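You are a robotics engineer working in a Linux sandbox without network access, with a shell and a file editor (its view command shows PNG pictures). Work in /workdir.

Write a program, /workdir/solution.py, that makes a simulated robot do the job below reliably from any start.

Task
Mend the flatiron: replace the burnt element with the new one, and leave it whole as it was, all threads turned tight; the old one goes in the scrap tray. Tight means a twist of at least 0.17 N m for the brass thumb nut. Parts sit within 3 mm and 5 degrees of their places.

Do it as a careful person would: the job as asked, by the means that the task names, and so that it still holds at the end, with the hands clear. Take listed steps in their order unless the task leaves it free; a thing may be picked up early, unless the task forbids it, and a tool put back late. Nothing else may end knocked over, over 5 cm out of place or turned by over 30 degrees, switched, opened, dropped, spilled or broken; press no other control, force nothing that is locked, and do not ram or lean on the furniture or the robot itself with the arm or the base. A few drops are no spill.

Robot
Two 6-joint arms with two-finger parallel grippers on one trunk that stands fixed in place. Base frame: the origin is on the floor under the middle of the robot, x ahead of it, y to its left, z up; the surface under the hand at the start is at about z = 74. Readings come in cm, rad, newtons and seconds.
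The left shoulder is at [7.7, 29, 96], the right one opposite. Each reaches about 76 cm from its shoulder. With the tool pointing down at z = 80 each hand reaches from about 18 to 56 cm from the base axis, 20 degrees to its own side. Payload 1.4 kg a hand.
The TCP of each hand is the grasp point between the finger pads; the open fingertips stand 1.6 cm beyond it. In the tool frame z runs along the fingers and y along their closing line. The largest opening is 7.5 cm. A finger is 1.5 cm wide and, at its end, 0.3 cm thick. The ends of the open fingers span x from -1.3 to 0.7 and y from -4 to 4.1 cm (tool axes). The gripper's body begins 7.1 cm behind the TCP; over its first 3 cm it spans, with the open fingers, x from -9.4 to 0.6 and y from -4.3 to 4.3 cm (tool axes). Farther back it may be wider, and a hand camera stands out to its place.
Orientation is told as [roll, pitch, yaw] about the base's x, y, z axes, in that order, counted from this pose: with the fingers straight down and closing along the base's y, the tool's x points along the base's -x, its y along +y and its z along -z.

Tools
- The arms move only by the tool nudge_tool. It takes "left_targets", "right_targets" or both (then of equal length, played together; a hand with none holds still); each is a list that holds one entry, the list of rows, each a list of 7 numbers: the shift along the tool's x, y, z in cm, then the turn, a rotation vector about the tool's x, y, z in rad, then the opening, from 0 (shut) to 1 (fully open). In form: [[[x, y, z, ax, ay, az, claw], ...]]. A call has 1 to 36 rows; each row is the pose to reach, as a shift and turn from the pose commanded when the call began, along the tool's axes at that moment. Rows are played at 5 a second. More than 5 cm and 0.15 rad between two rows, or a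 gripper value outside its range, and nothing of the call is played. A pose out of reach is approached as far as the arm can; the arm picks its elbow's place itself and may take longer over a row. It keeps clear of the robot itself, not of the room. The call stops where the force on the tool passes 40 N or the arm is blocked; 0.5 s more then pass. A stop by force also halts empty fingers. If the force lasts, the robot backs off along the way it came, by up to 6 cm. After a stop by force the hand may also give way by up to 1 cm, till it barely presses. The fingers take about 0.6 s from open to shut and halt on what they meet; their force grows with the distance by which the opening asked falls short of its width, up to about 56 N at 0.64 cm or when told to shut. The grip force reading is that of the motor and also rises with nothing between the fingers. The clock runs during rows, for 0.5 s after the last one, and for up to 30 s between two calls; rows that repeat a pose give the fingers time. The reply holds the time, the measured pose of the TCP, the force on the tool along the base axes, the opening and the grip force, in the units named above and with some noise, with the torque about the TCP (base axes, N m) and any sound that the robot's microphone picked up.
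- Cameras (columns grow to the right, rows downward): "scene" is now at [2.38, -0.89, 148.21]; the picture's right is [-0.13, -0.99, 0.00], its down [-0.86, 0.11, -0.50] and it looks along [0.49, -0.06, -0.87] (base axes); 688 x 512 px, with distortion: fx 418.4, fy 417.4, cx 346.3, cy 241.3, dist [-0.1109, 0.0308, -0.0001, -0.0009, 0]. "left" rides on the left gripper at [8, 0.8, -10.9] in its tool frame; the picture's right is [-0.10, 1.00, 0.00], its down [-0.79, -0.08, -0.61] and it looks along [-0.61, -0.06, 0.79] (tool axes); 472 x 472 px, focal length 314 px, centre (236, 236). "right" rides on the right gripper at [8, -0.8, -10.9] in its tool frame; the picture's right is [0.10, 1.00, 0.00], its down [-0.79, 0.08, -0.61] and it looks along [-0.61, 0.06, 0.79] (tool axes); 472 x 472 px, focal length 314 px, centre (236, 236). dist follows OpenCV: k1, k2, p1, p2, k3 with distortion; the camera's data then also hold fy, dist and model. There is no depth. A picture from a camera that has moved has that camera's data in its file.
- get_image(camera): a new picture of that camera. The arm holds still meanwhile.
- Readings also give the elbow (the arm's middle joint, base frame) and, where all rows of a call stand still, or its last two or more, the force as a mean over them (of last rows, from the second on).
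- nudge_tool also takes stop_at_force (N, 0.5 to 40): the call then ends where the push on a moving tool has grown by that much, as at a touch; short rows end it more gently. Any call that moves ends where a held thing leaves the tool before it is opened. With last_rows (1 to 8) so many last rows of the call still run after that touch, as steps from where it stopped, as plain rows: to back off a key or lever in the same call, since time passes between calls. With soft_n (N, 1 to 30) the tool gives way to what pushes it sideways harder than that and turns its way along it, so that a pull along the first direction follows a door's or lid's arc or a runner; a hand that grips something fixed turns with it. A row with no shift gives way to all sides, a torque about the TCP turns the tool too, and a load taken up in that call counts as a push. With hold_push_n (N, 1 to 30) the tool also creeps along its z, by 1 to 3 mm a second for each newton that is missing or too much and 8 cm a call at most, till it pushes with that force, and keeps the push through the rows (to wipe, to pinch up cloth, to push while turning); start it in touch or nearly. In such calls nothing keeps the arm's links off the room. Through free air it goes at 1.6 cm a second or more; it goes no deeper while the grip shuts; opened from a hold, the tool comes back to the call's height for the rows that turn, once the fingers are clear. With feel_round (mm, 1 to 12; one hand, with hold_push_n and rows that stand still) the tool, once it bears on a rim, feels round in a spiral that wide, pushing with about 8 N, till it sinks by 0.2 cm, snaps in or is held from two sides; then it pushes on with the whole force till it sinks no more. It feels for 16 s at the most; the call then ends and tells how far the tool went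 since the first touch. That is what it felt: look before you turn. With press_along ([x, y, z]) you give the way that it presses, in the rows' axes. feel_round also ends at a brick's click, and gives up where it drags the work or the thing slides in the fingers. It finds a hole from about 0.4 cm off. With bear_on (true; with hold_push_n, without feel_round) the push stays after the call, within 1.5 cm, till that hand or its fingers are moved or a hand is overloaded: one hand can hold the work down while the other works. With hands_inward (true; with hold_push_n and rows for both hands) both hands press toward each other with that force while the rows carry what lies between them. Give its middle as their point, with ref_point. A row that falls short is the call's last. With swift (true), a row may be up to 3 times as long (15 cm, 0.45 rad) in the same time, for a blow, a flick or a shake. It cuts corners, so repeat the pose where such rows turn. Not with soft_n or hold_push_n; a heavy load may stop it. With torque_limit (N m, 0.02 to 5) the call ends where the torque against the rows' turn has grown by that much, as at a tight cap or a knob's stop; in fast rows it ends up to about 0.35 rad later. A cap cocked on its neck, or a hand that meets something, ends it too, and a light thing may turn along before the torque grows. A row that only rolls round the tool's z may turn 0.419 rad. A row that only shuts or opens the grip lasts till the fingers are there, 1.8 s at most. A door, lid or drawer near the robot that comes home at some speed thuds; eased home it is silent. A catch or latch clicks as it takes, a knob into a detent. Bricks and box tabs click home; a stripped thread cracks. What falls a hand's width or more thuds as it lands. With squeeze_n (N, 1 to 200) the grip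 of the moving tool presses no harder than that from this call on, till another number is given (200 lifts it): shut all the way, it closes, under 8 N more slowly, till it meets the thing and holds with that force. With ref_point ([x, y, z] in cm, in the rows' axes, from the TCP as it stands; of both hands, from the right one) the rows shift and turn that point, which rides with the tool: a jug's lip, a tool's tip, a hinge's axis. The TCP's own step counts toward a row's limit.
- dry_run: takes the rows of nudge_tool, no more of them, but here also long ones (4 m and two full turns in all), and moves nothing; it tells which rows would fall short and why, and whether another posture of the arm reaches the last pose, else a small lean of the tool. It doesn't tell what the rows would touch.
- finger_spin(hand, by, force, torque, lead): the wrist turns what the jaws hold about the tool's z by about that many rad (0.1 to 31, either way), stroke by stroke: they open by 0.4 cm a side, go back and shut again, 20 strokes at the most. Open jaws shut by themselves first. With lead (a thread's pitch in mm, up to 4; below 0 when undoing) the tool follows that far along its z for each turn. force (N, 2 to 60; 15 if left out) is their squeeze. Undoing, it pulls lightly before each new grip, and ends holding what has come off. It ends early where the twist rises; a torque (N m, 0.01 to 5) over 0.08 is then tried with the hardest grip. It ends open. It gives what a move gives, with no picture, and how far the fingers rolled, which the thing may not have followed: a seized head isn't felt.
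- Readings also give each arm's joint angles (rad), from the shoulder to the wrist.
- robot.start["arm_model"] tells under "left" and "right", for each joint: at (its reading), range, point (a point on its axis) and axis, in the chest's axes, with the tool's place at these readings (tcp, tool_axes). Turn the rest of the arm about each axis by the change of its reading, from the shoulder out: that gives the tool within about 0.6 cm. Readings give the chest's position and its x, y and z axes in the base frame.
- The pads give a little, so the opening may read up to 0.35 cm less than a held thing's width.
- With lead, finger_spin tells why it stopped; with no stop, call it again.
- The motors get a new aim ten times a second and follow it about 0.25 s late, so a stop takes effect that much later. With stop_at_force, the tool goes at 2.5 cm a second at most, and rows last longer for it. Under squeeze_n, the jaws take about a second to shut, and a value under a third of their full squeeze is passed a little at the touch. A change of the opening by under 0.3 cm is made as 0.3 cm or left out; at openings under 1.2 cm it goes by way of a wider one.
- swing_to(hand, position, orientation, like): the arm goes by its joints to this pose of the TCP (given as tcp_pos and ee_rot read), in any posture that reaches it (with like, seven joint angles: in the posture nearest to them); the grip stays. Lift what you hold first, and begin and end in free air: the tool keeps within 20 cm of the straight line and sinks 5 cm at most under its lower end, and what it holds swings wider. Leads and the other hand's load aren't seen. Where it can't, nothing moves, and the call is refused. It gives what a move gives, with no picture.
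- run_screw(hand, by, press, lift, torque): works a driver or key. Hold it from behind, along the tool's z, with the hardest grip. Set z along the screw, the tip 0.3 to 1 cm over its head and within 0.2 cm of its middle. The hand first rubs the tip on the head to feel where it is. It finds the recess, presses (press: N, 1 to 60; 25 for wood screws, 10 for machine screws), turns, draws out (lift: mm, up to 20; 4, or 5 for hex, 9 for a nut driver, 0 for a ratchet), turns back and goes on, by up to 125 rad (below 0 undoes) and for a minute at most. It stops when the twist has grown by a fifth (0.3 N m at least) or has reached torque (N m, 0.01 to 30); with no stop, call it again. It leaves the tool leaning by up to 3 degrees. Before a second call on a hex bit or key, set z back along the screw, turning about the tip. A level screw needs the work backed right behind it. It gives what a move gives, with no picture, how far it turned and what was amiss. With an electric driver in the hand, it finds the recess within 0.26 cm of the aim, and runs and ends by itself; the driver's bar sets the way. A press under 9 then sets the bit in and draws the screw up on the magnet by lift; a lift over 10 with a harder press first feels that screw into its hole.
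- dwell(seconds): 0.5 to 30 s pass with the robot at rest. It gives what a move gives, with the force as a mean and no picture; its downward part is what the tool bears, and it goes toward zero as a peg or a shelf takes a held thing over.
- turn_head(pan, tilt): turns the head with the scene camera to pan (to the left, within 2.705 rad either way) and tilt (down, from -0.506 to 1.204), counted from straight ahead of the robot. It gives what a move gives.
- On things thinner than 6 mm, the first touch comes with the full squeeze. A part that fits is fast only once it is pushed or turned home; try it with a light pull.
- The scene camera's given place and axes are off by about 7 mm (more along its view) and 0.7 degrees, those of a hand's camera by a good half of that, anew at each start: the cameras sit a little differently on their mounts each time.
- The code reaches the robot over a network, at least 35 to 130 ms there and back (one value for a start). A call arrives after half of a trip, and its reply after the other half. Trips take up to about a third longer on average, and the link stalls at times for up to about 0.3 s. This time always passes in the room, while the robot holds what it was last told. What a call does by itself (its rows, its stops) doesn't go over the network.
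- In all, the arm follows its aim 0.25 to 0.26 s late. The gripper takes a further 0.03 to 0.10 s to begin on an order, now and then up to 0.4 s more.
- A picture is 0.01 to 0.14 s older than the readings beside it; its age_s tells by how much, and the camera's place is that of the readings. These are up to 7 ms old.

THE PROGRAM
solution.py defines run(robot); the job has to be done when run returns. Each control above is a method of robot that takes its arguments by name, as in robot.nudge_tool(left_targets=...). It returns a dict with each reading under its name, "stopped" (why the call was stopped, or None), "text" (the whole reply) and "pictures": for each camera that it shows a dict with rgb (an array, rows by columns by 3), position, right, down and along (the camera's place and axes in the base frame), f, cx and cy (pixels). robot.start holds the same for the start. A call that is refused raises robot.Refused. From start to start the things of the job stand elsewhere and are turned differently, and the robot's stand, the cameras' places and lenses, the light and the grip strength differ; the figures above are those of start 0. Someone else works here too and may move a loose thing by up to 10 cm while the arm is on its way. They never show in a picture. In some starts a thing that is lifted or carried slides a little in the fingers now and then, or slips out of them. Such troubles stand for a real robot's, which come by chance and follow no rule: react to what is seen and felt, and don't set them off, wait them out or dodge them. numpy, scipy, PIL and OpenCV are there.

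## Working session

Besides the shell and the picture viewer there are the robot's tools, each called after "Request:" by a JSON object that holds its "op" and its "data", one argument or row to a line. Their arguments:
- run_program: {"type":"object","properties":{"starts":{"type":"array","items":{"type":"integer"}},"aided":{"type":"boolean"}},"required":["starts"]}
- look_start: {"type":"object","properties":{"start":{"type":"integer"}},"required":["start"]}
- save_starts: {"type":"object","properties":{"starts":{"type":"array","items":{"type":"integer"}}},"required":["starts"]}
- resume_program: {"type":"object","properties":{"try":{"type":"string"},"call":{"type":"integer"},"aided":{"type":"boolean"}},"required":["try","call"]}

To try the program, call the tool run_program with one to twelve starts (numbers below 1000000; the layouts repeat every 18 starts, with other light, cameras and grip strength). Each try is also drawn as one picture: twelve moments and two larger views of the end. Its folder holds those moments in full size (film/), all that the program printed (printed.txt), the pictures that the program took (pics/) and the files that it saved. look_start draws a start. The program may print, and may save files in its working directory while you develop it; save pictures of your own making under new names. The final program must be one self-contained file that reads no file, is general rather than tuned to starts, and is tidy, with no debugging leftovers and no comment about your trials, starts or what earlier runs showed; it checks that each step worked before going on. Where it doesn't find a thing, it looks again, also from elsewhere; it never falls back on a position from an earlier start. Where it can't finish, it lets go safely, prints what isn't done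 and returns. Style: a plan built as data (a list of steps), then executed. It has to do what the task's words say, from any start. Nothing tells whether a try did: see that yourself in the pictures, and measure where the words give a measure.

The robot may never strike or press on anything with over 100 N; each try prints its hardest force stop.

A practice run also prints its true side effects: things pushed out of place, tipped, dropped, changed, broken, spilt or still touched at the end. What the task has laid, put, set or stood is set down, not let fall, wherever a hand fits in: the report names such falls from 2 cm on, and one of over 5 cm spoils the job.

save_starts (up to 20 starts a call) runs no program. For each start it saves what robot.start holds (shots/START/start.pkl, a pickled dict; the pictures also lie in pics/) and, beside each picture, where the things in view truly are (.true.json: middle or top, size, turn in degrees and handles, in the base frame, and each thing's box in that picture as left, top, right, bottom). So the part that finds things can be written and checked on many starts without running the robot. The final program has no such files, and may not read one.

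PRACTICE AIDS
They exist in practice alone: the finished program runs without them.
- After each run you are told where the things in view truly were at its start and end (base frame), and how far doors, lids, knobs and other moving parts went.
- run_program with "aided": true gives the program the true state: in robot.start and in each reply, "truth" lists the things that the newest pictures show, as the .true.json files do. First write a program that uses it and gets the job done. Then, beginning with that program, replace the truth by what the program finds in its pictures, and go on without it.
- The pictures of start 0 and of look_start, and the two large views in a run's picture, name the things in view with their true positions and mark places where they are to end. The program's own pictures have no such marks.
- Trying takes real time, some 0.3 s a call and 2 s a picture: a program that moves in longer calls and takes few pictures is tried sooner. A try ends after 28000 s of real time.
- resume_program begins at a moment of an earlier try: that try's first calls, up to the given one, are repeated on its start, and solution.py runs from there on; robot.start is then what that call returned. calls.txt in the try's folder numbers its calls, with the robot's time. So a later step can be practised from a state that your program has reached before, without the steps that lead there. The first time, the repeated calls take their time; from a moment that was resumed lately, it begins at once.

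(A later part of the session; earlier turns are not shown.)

Request:
{"op": "run_program", "data": {
  "starts": [109,110,113,118,119,120,121,122,123,124],
  "aided": true
}}

```text
start 109: the program ran to its end; ended at 1452 s after 1132 calls; force stops 0; side effects: none; picture: runs/025_start109/film.png
truly, at the start (base frame, cm): soleplate middle [35.2, -12.1, 80.9], turned -50.0 degrees; new element middle [51.2, -46.2, 76.6], turned -87.0 degrees; chrome cover middle [35.2, -12.1, 78.0], turned -50.0 degrees; red heat knob middle [34.6, -11.4, 80.9], turned -50.0 degrees; black iron handle middle [34.4, -11.2, 82.9], turned -50.0 degrees; brass thumb nut middle [31.5, -7.8, 86.3], turned -50.0 degrees; brass thumb nut middle [37.6, -15.0, 86.3], turned -50.0 degrees; scrap top [46.9, 12.9, 75.3], turned -87.0 degrees; iron repair board middle [39.5, -16.5, 74.8], turned -87.0 degrees; scrap tray middle [46.9, 12.9, 76.3], turned -87.0 degrees; iron leaflet middle [65.2, -15.1, 87.3], turned -87.0 degrees
truly, at the end (base frame, cm): soleplate middle [34.9, -12.0, 80.9], turned -50.0 degrees; chrome cover middle [34.9, -12.0, 78.0], turned -50.0 degrees; red heat knob middle [34.2, -11.4, 80.9], turned -50.0 degrees; black iron handle middle [34.2, -11.0, 82.9], turned -50.0 degrees; brass thumb nut middle [31.3, -7.7, 86.3], turned -55.0 degrees; brass thumb nut middle [37.3, -14.9, 86.3], turned -37.0 degrees; burnt element middle [46.9, 12.7, 76.2], turned -87.0 degrees; scrap top [47.0, 12.9, 75.3], turned -87.0 degrees; iron repair board middle [39.6, -16.5, 74.8], turned -87.0 degrees; scrap tray middle [47.0, 12.9, 76.3], turned -87.0 degrees
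Couldn't take out the thermostat: the fingers missed the thermostat.
Couldn't take out the thermostat: the fingers missed the thermostat.
Couldn't take out the thermostat: the fingers missed the thermostat.
Couldn't take out the thermostat: the fingers missed the thermostat.
Couldn't take out the thermostat: the fingers missed the thermostat.
Couldn't take out the thermostat: the fingers missed the thermostat.
Couldn't take out the thermostat: the fingers missed the thermostat.
The iron is mended.

start 110: the program ran to its end; ended at 2488 s after 1994 calls; force stops 0; side effects: none; picture: runs/025_start110/film.png
truly, at the start (base frame, cm): soleplate middle [38.6, -1.7, 80.9], turned -89.0 degrees; new element middle [44.7, -38.4, 76.6], turned -89.0 degrees; chrome cover middle [38.6, -1.7, 78.0], turned -89.0 degrees; red heat knob middle [38.5, -0.8, 80.9], turned -89.0 degrees; black iron handle middle [38.5, -0.5, 82.9], turned -89.0 degrees; brass thumb nut middle [38.5, 3.9, 86.3], turned -89.0 degrees; brass thumb nut middle [38.6, -5.5, 86.3], turned -89.0 degrees; scrap top [42.3, 20.9, 75.3], turned -89.0 degrees; iron repair board middle [34.0, -8.3, 74.8], turned -89.0 degrees; scrap tray middle [42.3, 20.9, 76.3], turned -89.0 degrees; iron leaflet middle [59.7, -7.7, 87.3], turned -89.0 degrees
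truly, at the end (base frame, cm): soleplate middle [31.1, -22.9, 80.9], turned -104.0 degrees; new element middle [31.1, -22.8, 76.6], turned -104.0 degrees; chrome cover middle [31.0, -22.8, 78.4], turned -105.0 degrees; red heat knob middle [31.3, -21.8, 81.4], turned -111.0 degrees; black iron handle middle [31.4, -21.8, 83.3], turned -104.0 degrees; brass thumb nut middle [49.8, -21.5, 76.1], turned 99.0 degrees; brass thumb nut middle [30.1, -26.6, 86.5], turned 76.0 degrees; burnt element middle [30.8, -2.4, 75.8], turned -40.0 degrees; scrap top [42.3, 20.9, 75.3], turned -89.0 degrees; scrap tray middle [42.3, 20.9, 76.3], turned -89.0 degrees; iron repair board middle [34.0, -8.3, 74.8], turned -89.0 degrees
Couldn't take off the handle: the right arm was stopped: stopped in row 1 (right hand): the held thing left the tool; the commanded pose is now the measured one.
Couldn't put on the thermostat: the thermostat doesn't sit right.
Couldn't put on the cover: the cover doesn't come to rest in its place.
Couldn't put on the cover: the cover doesn't come to rest in its place.
Couldn't put on the knob: the knob doesn't sit right.
Couldn't put on the knob: the knob doesn't sit right.
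Couldn't put on the knob: the knob doesn't go on.
Couldn't put on the knob: the knob doesn't sit right.
Couldn't tighten the front nut: the right arm was stopped: stopped in row 9 (right hand): the held thing left the tool; the commanded pose is now the measured one.
Couldn't tighten the rear nut: the fingers missed the rear nut.
Couldn't tighten the rear nut: the rear nut is not to be seen.
Couldn't tighten the rear nut: the rear nut has been moved.
Couldn't tighten the rear nut: the rear nut has been moved.
Couldn't tighten the rear nut: the rear nut is not to be seen.
Couldn't tighten the rear nut: the right hand doesn't get to its place.
Couldn't tighten the rear nut: the rear nut has been moved.
Couldn't tighten the rear nut: the rear nut is not to be seen.
Not done: tighten the rear nut; scrap the burnt element; put the iron back; inspect the iron; draw the hands back.

start 113: the program ran to its end; ended at 985 s after 779 calls; force stops 0; side effects: none; picture: runs/025_start113/film.png
truly, at the start (base frame, cm): soleplate middle [42.3, -11.0, 80.9], turned -93.0 degrees; new element middle [57.0, -47.4, 76.6], turned -93.0 degrees; chrome cover middle [42.3, -11.0, 78.0], turned -93.0 degrees; red heat knob middle [42.4, -10.1, 80.9], turned -93.0 degrees; black iron handle middle [42.4, -9.8, 82.9], turned -93.0 degrees; brass thumb nut middle [42.6, -5.4, 86.3], turned -93.0 degrees; brass thumb nut middle [42.1, -14.8, 86.3], turned -93.0 degrees; scrap top [59.0, 11.9, 75.3], turned -93.0 degrees; iron repair board middle [48.5, -16.7, 74.8], turned -93.0 degrees; scrap tray middle [59.0, 11.9, 76.3], turned -93.0 degrees
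truly, at the end (base frame, cm): soleplate middle [35.8, -28.8, 80.9], turned -125.0 degrees; new element middle [35.9, -28.6, 76.6], turned -126.0 degrees; pressure plate middle [35.2, -29.7, 76.8], turned -126.0 degrees; thermostat middle [36.4, -28.1, 78.9], turned -126.0 degrees; chrome cover middle [42.9, -39.0, 77.2], turned -133.0 degrees; red heat knob middle [47.1, -49.1, 75.5], turned -164.0 degrees; black iron handle middle [36.1, -52.1, 77.5], turned 175.0 degrees; brass thumb nut middle [51.1, -18.5, 75.7], turned -165.0 degrees; brass thumb nut middle [53.4, -26.6, 75.7], turned 51.0 degrees; burnt element middle [42.8, -9.7, 75.8], turned 8.0 degrees; scrap top [59.0, 11.9, 75.3], turned -93.0 degrees; iron repair board middle [48.5, -16.7, 74.8], turned -93.0 degrees
Couldn't take off the knob: the fingers missed the knob.
Couldn't take off the knob: the fingers missed the knob.
Couldn't put on the plate: the right arm was stopped: stopped in row 2 (right hand): the held thing left the tool; the commanded pose is now the measured one.
Couldn't take out the thermostat: the fingers missed the thermostat.
Couldn't take out the thermostat: the fingers missed the thermostat.
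Couldn't take out the thermostat: the fingers missed the thermostat.
Couldn't take out the thermostat: the fingers missed the thermostat.
Couldn't take out the thermostat: the fingers missed the thermostat.
Couldn't take out the thermostat: the fingers missed the thermostat.
Couldn't take out the thermostat: the fingers missed the thermostat.
Couldn't take out the thermostat: the fingers missed the thermostat.
Not done: take out the thermostat; put on the thermostat; put on the cover; put on the knob; put on the handle; tighten the front nut; tighten the rear nut; scrap the burnt element; put the iron back; inspect the iron; draw the hands back.

start 118: the program ran to its end; ended at 846 s after 666 calls; force stops 0; side effects: none; picture: runs/025_start118/film.png
truly, at the start (base frame, cm): soleplate middle [39.9, -13.1, 80.9], turned -82.0 degrees; new element middle [43.5, -48.7, 76.6], turned -90.0 degrees; chrome cover middle [39.9, -13.1, 78.0], turned -82.0 degrees; red heat knob middle [39.8, -12.2, 80.9], turned -82.0 degrees; black iron handle middle [39.7, -12.0, 82.9], turned -82.0 degrees; brass thumb nut middle [39.1, -7.6, 86.3], turned -82.0 degrees; brass thumb nut middle [40.4, -16.9, 86.3], turned -82.0 degrees; scrap top [42.4, 10.6, 75.3], turned -90.0 degrees; iron repair board middle [33.4, -18.4, 74.8], turned -90.0 degrees; scrap tray middle [42.4, 10.6, 76.3], turned -90.0 degrees; iron leaflet middle [59.1, -18.4, 87.3], turned -90.0 degrees
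truly, at the end (base frame, cm): soleplate middle [31.0, -33.3, 80.9], turned -74.0 degrees; new element middle [31.0, -33.1, 76.6], turned -74.0 degrees; pressure plate middle [31.3, -34.3, 76.8], turned -74.0 degrees; thermostat middle [30.7, -32.3, 78.9], turned -74.0 degrees; chrome cover middle [25.2, 4.2, 77.2], turned -107.0 degrees; red heat knob middle [45.0, -6.4, 75.5], turned -71.0 degrees; black iron handle middle [29.1, -47.9, 77.5], turned 159.0 degrees; brass thumb nut middle [41.3, -26.9, 75.7], turned 70.0 degrees; brass thumb nut middle [24.8, -56.1, 75.7], turned -1.0 degrees; burnt element middle [35.4, -13.8, 75.8], turned -2.0 degrees; scrap top [42.4, 10.6, 75.3], turned -90.0 degrees; iron repair board middle [33.4, -18.4, 74.8], turned -90.0 degrees; iron leaflet middle [59.1, -18.4, 87.3], turned -90.0 degrees; scrap tray middle [42.4, 10.6, 76.3], turned -90.0 degrees
Couldn't take out the thermostat: the fingers missed the thermostat.
Couldn't take out the thermostat: the fingers missed the thermostat.
Couldn't take out the thermostat: the fingers missed the thermostat.
Couldn't take out the thermostat: the fingers missed the thermostat.
Couldn't take out the thermostat: the fingers missed the thermostat.
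Couldn't take out the thermostat: the fingers missed the thermostat.
Couldn't take out the thermostat: the fingers missed the thermostat.
Couldn't take out the thermostat: the fingers missed the thermostat.
Not done: take out the thermostat; put on the thermostat; put on the cover; put on the knob; put on the handle; tighten the front nut; tighten the rear nut; scrap the burnt element; put the iron back; inspect the iron; draw the hands back.

start 119: the program ran to its end; ended at 814 s after 644 calls; force stops 0; side effects: none; picture: runs/025_start119/film.png
truly, at the start (base frame, cm): soleplate middle [35.6, -12.3, 80.9], turned -72.0 degrees; new element middle [47.9, -47.3, 76.6], turned -85.0 degrees; chrome cover middle [35.6, -12.3, 78.0], turned -72.0 degrees; red heat knob middle [35.3, -11.4, 80.9], turned -72.0 degrees; black iron handle middle [35.2, -11.1, 82.9], turned -72.0 degrees; brass thumb nut middle [33.9, -6.9, 86.3], turned -72.0 degrees; brass thumb nut middle [36.7, -15.9, 86.3], turned -72.0 degrees; scrap top [41.6, 11.7, 75.3], turned -85.0 degrees; iron repair board middle [35.2, -18.0, 74.8], turned -85.0 degrees; scrap tray middle [41.6, 11.7, 76.3], turned -85.0 degrees; iron leaflet middle [60.9, -15.7, 87.3], turned -85.0 degrees
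truly, at the end (base frame, cm): soleplate middle [26.8, -32.0, 80.9], turned -115.0 degrees; new element middle [26.9, -31.9, 76.6], turned -115.0 degrees; pressure plate middle [26.4, -32.9, 76.8], turned -115.0 degrees; thermostat middle [27.2, -31.2, 78.9], turned -115.0 degrees; chrome cover middle [44.2, -18.0, 77.2], turned -77.0 degrees; red heat knob middle [22.9, 11.7, 75.5], turned -87.0 degrees; black iron handle middle [29.0, -46.5, 77.5], turned -144.0 degrees; brass thumb nut middle [39.7, -33.6, 75.7], turned 25.0 degrees; brass thumb nut middle [36.8, -52.9, 75.7], turned 13.0 degrees; burnt element middle [27.6, -8.1, 75.8], turned -127.0 degrees; scrap top [41.6, 11.7, 75.3], turned -85.0 degrees; iron repair board middle [35.2, -18.0, 74.8], turned -85.0 degrees; scrap tray middle [41.6, 11.7, 76.3], turned -85.0 degrees
Couldn't take out the thermostat: the fingers missed the thermostat.
Couldn't take out the thermostat: the fingers missed the thermostat.
Couldn't take out the thermostat: the fingers missed the thermostat.
Couldn't take out the thermostat: the fingers missed the thermostat.
Couldn't take out the thermostat: the fingers missed the thermostat.
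Couldn't take out the thermostat: the fingers missed the thermostat.
Couldn't take out the thermostat: the fingers missed the thermostat.
Couldn't take out the thermostat: the fingers missed the thermostat.
Not done: take out the thermostat; put on the thermostat; put on the cover; put on the knob; put on the handle; tighten the front nut; tighten the rear nut; scrap the burnt element; put the iron back; inspect the iron; draw the hands back.

start 120: the program ran to its end; ended at 824 s after 650 calls; force stops 0; side effects: none; picture: runs/025_start120/film.png
truly, at the start (base frame, cm): soleplate middle [37.7, -0.8, 80.9], turned -77.0 degrees; new element middle [50.7, -36.4, 76.6], turned -88.0 degrees; chrome cover middle [37.7, -0.8, 78.0], turned -77.0 degrees; red heat knob middle [37.5, 0.1, 80.9], turned -77.0 degrees; black iron handle middle [37.4, 0.3, 82.9], turned -77.0 degrees; brass thumb nut middle [36.4, 4.6, 86.3], turned -77.0 degrees; brass thumb nut middle [38.5, -4.5, 86.3], turned -77.0 degrees; scrap top [47.3, 22.8, 75.3], turned -88.0 degrees; iron repair board middle [39.5, -6.5, 74.8], turned -88.0 degrees; scrap tray middle [47.3, 22.8, 76.3], turned -88.0 degrees; iron leaflet middle [65.2, -5.5, 87.3], turned -88.0 degrees
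truly, at the end (base frame, cm): soleplate middle [32.5, -27.3, 80.9], turned -138.0 degrees; new element middle [32.7, -27.2, 76.6], turned -138.0 degrees; pressure plate middle [31.8, -28.0, 76.8], turned -138.0 degrees; thermostat middle [33.3, -26.7, 78.9], turned -137.0 degrees; chrome cover middle [33.8, -42.0, 77.2], turned -166.0 degrees; red heat knob middle [43.0, -12.0, 75.5], turned -157.0 degrees; black iron handle middle [32.3, 11.8, 77.5], turned -25.0 degrees; brass thumb nut middle [28.3, -13.2, 75.7], turned -79.0 degrees; brass thumb nut middle [47.1, -21.2, 75.7], turned 23.0 degrees; burnt element middle [38.5, -1.3, 75.8], turned -155.0 degrees; scrap top [47.3, 22.8, 75.3], turned -88.0 degrees; scrap tray middle [47.3, 22.8, 76.3], turned -88.0 degrees; iron repair board middle [39.5, -6.5, 74.8], turned -88.0 degrees
Couldn't take out the thermostat: the fingers missed the thermostat.
Couldn't take out the thermostat: the fingers missed the thermostat.
Couldn't take out the thermostat: the fingers missed the thermostat.
Couldn't take out the thermostat: the fingers missed the thermostat.
Couldn't take out the thermostat: the fingers missed the thermostat.
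Couldn't take out the thermostat: the fingers missed the thermostat.
Couldn't take out the thermostat: the fingers missed the thermostat.
Couldn't take out the thermostat: the fingers missed the thermostat.
Not done: take out the thermostat; put on the thermostat; put on the cover; put on the knob; put on the handle; tighten the front nut; tighten the rear nut; scrap the burnt element; put the iron back; inspect the iron; draw the hands back.

start 121: the program ran to its end; ended at 1408 s after 1099 calls; force stops 0; side effects: none; picture: runs/025_start121/film.png
truly, at the start (base frame, cm): soleplate middle [38.3, -8.5, 80.9], turned -104.0 degrees; new element middle [46.8, -44.3, 76.6], turned -91.0 degrees; chrome cover middle [38.3, -8.5, 78.0], turned -104.0 degrees; red heat knob middle [38.5, -7.6, 80.9], turned -104.0 degrees; black iron handle middle [38.6, -7.4, 82.9], turned -104.0 degrees; brass thumb nut middle [39.7, -3.1, 86.3], turned -104.0 degrees; brass thumb nut middle [37.4, -12.2, 86.3], turned -104.0 degrees; scrap top [47.2, 15.0, 75.3], turned -91.0 degrees; iron repair board middle [37.5, -13.8, 74.8], turned -91.0 degrees; scrap tray middle [47.2, 15.0, 76.3], turned -91.0 degrees; iron leaflet middle [63.2, -14.4, 87.3], turned -91.0 degrees
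truly, at the end (base frame, cm): soleplate middle [38.4, -8.1, 80.9], turned -104.0 degrees; chrome cover middle [38.5, -8.1, 78.0], turned -104.0 degrees; red heat knob middle [38.7, -7.2, 80.9], turned -104.0 degrees; black iron handle middle [38.7, -7.0, 82.9], turned -104.0 degrees; brass thumb nut middle [39.7, -2.6, 86.3], turned -91.0 degrees; brass thumb nut middle [37.5, -11.7, 86.3], turned -65.0 degrees; burnt element middle [47.5, 14.8, 76.2], turned -92.0 degrees; scrap top [47.2, 15.0, 75.3], turned -91.0 degrees; iron repair board middle [37.5, -13.8, 74.8], turned -91.0 degrees; scrap tray middle [47.2, 15.0, 76.3], turned -91.0 degrees
Couldn't take off the cover: the right arm was stopped: stopped in row 3 (right hand): the held thing left the tool; the commanded pose is now the measured one.
Couldn't take out the thermostat: the fingers missed the thermostat.
Couldn't put on the cover: the cover has been moved.
The iron is mended.

start 122: the program ran to its end; ended at 1364 s after 1056 calls; force stops 0; side effects: none; picture: runs/025_start122/film.png
truly, at the start (base frame, cm): soleplate middle [42.7, -3.7, 80.9], turned -140.0 degrees; new element middle [26.8, -38.0, 76.6], turned -138.0 degrees; chrome cover middle [42.7, -3.7, 78.0], turned -140.0 degrees; red heat knob middle [43.4, -3.1, 80.9], turned -140.0 degrees; black iron handle middle [43.6, -2.9, 82.9], turned -140.0 degrees; brass thumb nut middle [47.0, 0.0, 86.3], turned -140.0 degrees; brass thumb nut middle [39.8, -6.1, 86.3], turned -140.0 degrees; scrap top [70.3, 2.2, 75.3], turned -138.0 degrees; iron repair board middle [42.7, -10.4, 74.8], turned -138.0 degrees; iron leaflet middle [59.8, -29.5, 87.3], turned -138.0 degrees
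truly, at the end (base frame, cm): soleplate middle [42.6, -3.8, 80.9], turned -140.0 degrees; chrome cover middle [42.5, -3.8, 78.0], turned -140.0 degrees; red heat knob middle [43.1, -3.3, 80.9], turned -140.0 degrees; black iron handle middle [43.5, -3.0, 82.9], turned -140.0 degrees; brass thumb nut middle [46.9, -0.2, 86.3], turned -148.0 degrees; brass thumb nut middle [39.7, -6.3, 86.3], turned -139.0 degrees; burnt element middle [70.5, 2.6, 76.2], turned 41.0 degrees; scrap top [70.3, 2.2, 75.3], turned -138.0 degrees; iron leaflet middle [59.8, -29.5, 87.3], turned -138.0 degrees; iron repair board middle [42.7, -10.4, 74.8], turned -138.0 degrees
Couldn't take out the thermostat: the fingers missed the thermostat.
Couldn't take out the thermostat: the fingers missed the thermostat.
Couldn't take out the thermostat: the fingers missed the thermostat.
Couldn't take out the thermostat: the fingers missed the thermostat.
The iron is mended.

start 123: the program ran to its end; ended at 839 s after 665 calls; force stops 0; side effects: none; picture: runs/025_start123/film.png
truly, at the start (base frame, cm): soleplate middle [46.3, -3.3, 80.9], turned -102.0 degrees; new element middle [50.0, -39.1, 76.6], turned -95.0 degrees; chrome cover middle [46.3, -3.3, 78.0], turned -102.0 degrees; red heat knob middle [46.5, -2.4, 80.9], turned -102.0 degrees; black iron handle middle [46.6, -2.2, 82.9], turned -102.0 degrees; brass thumb nut middle [47.5, 2.2, 86.3], turned -102.0 degrees; brass thumb nut middle [45.6, -7.0, 86.3], turned -102.0 degrees; scrap top [54.1, 20.1, 75.3], turned -95.0 degrees; iron repair board middle [42.6, -8.0, 74.8], turned -95.0 degrees; scrap tray middle [54.1, 20.1, 76.3], turned -95.0 degrees; iron leaflet middle [68.2, -10.3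, 87.3], turned -95.0 degrees
truly, at the end (base frame, cm): soleplate middle [29.6, -29.9, 80.9], turned -108.0 degrees; new element middle [29.6, -29.7, 76.6], turned -108.0 degrees; pressure plate middle [29.2, -30.8, 76.8], turned -108.0 degrees; thermostat middle [29.8, -28.9, 78.9], turned -108.0 degrees; chrome cover middle [47.8, -14.9, 77.2], turned -112.0 degrees; red heat knob middle [39.3, -35.1, 75.5], turned -106.0 degrees; black iron handle middle [35.3, -43.9, 77.5], turned -174.0 degrees; brass thumb nut middle [32.1, 11.1, 75.7], turned -108.0 degrees; brass thumb nut middle [34.3, -13.0, 75.7], turned 2.0 degrees; burnt element middle [37.2, 1.2, 75.8], turned -142.0 degrees; scrap top [54.1, 20.1, 75.3], turned -95.0 degrees; scrap tray middle [54.1, 20.1, 76.3], turned -95.0 degrees; iron repair board middle [42.6, -8.0, 74.8], turned -95.0 degrees
Couldn't take out the thermostat: the fingers missed the thermostat.
Couldn't take out the thermostat: the fingers missed the thermostat.
Couldn't take out the thermostat: the fingers missed the thermostat.
Couldn't take out the thermostat: the fingers missed the thermostat.
Couldn't take out the thermostat: the fingers missed the thermostat.
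Couldn't take out the thermostat: the fingers missed the thermostat.
Couldn't take out the thermostat: the fingers missed the thermostat.
Couldn't take out the thermostat: the fingers missed the thermostat.
Not done: take out the thermostat; put on the thermostat; put on the cover; put on the knob; put on the handle; tighten the front nut; tighten the rear nut; scrap the burnt element; put the iron back; inspect the iron; draw the hands back.

start 124: the program ran to its end; ended at 1371 s after 1056 calls; force stops 0; side effects: none; picture: runs/025_start124/film.png
truly, at the start (base frame, cm): soleplate middle [35.4, -7.0, 80.9], turned -89.0 degrees; new element middle [51.1, -48.0, 76.6], turned -89.0 degrees; chrome cover middle [35.4, -7.0, 78.0], turned -89.0 degrees; red heat knob middle [35.4, -6.1, 80.9], turned -89.0 degrees; black iron handle middle [35.4, -5.8, 82.9], turned -89.0 degrees; brass thumb nut middle [35.3, -1.4, 86.3], turned -89.0 degrees; brass thumb nut middle [35.5, -10.8, 86.3], turned -89.0 degrees; scrap top [48.7, 11.3, 75.3], turned -89.0 degrees; iron repair board middle [40.4, -17.9, 74.8], turned -89.0 degrees; scrap tray middle [48.7, 11.3, 76.3], turned -89.0 degrees; iron leaflet middle [66.1, -17.3, 87.3], turned -89.0 degrees
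truly, at the end (base frame, cm): soleplate middle [29.9, -30.1, 80.9], turned -90.0 degrees; new element middle [30.0, -29.9, 76.6], turned -90.0 degrees; chrome cover middle [30.0, -30.0, 78.0], turned -90.0 degrees; red heat knob middle [30.0, -29.1, 80.9], turned -91.0 degrees; black iron handle middle [29.9, -28.8, 82.9], turned -90.0 degrees; brass thumb nut middle [36.6, -31.0, 75.9], turned 15.0 degrees; brass thumb nut middle [29.9, -33.8, 86.3], turned -30.0 degrees; burnt element middle [38.5, -10.3, 75.8], turned -158.0 degrees; scrap top [48.7, 11.3, 75.3], turned -89.0 degrees; iron repair board middle [40.4, -17.9, 74.8], turned -89.0 degrees; scrap tray middle [48.7, 11.3, 76.3], turned -89.0 degrees
Couldn't tighten the rear nut: the right arm was stopped: stopped in row 8 (right hand): the held thing left the tool; the commanded pose is now the measured one.
Couldn't tighten the rear nut: the right hand is held up.
Couldn't tighten the rear nut: the right hand is held up.
Couldn't tighten the rear nut: the right hand is held up.
Couldn't tighten the rear nut: the right hand is held up.
Couldn't tighten the rear nut: the right hand is held up.
Couldn't tighten the rear nut: the right hand is held up.
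Couldn't tighten the rear nut: the right hand is held up.
Not done: tighten the rear nut; scrap the burnt element; put the iron back; inspect the iron; draw the hands back.
```

```bash
cd /workdir; ls runs | tail -25; ls dev; wc -l dev/src/*
```

```text
023_start92
023_start93
023_start95
023_start97
023_start98
024_start108
024_start109
024_start110
024_start111
024_start112
024_start113
024_start114
024_start115
024_start116
024_start117
025_start109
025_start110
025_start113
025_start118
025_start119
025_start120
025_start121
025_start122
025_start123
025_start124
ab.sh
aimerr.py
around.py
ba2.py
ba3.py
build.sh
c1.py
cal3_004_start0.pkl
cal3_004_start2.pkl
cal_004_start0.pkl
cal_004_start2.pkl
dabs.py
dbg.py
dense.py
depths.py
dims.pkl
dims.py
dims2.py
e1.py
e10.py
e11.py
e12.py
e13.py
e2.py
e3.py
e4.py
e5.py
e6.py
e7.py
e8.py
e9.py
ed.py
fingers.pkl
fingers.py
fingers2.py
fitk.py
kp.py
lay.py
ld.py
lg.sh
lib0.py
lib1.py
lint.py
lows.py
m_016_start18.pkl
m_016_start19.pkl
m_016_start21.pkl
m_016_start29.pkl
m_016_start31.pkl
m_016_start33.pkl
mk.py
mock.sh
mont.py
moved.py
obs_004_start0.pkl
obs_004_start2.pkl
ortho.py
pics_016_start18.pkl
pics_016_start19.pkl
pics_016_start21.pkl
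pics_016_start29.pkl
pics_016_start31.pkl
pics_016_start33.pkl
rel.py
sfm.py
sfm_004_start0.pkl
sfm_004_start2.pkl
short.sh
slips.py
sol.py
sol24.py
src
src_019
src_020
src_021
src_022
src_023
src_024
src_025
t1.py
t2.py
t20.py
t21.py
t22.py
t23.py
t24.py
t25.py
t26.py
t27.py
t28.py
t29.py
t3.py
t30.py
t31.py
t32.py
t33.py
t34.py
t35.py
t36.py
t37.py
t4.py
t5.py
t6.py
t7.py
t8.py
taps.py
tight.py
truth_table.py
views.pkl
vis.py
x_016_start18.pkl
x_016_start19.pkl
x_016_start21.pkl
x_016_start29.pkl
x_016_start31.pkl
x_016_start33.pkl
x_perch.py
x_thermo.py
x_tumble.py
   18 dev/src/00_head.py
   87 dev/src/10_geometry.py
  108 dev/src/20_shapes.py
  115 dev/src/25_parts.py
  158 dev/src/30_vision.py
  209 dev/src/40_arm.py
   79 dev/src/45_calibration.py
  265 dev/src/50_bench.py
  253 dev/src/60_looking.py
  307 dev/src/70_handling.py
  219 dev/src/80_plan.py
 1818 total
```

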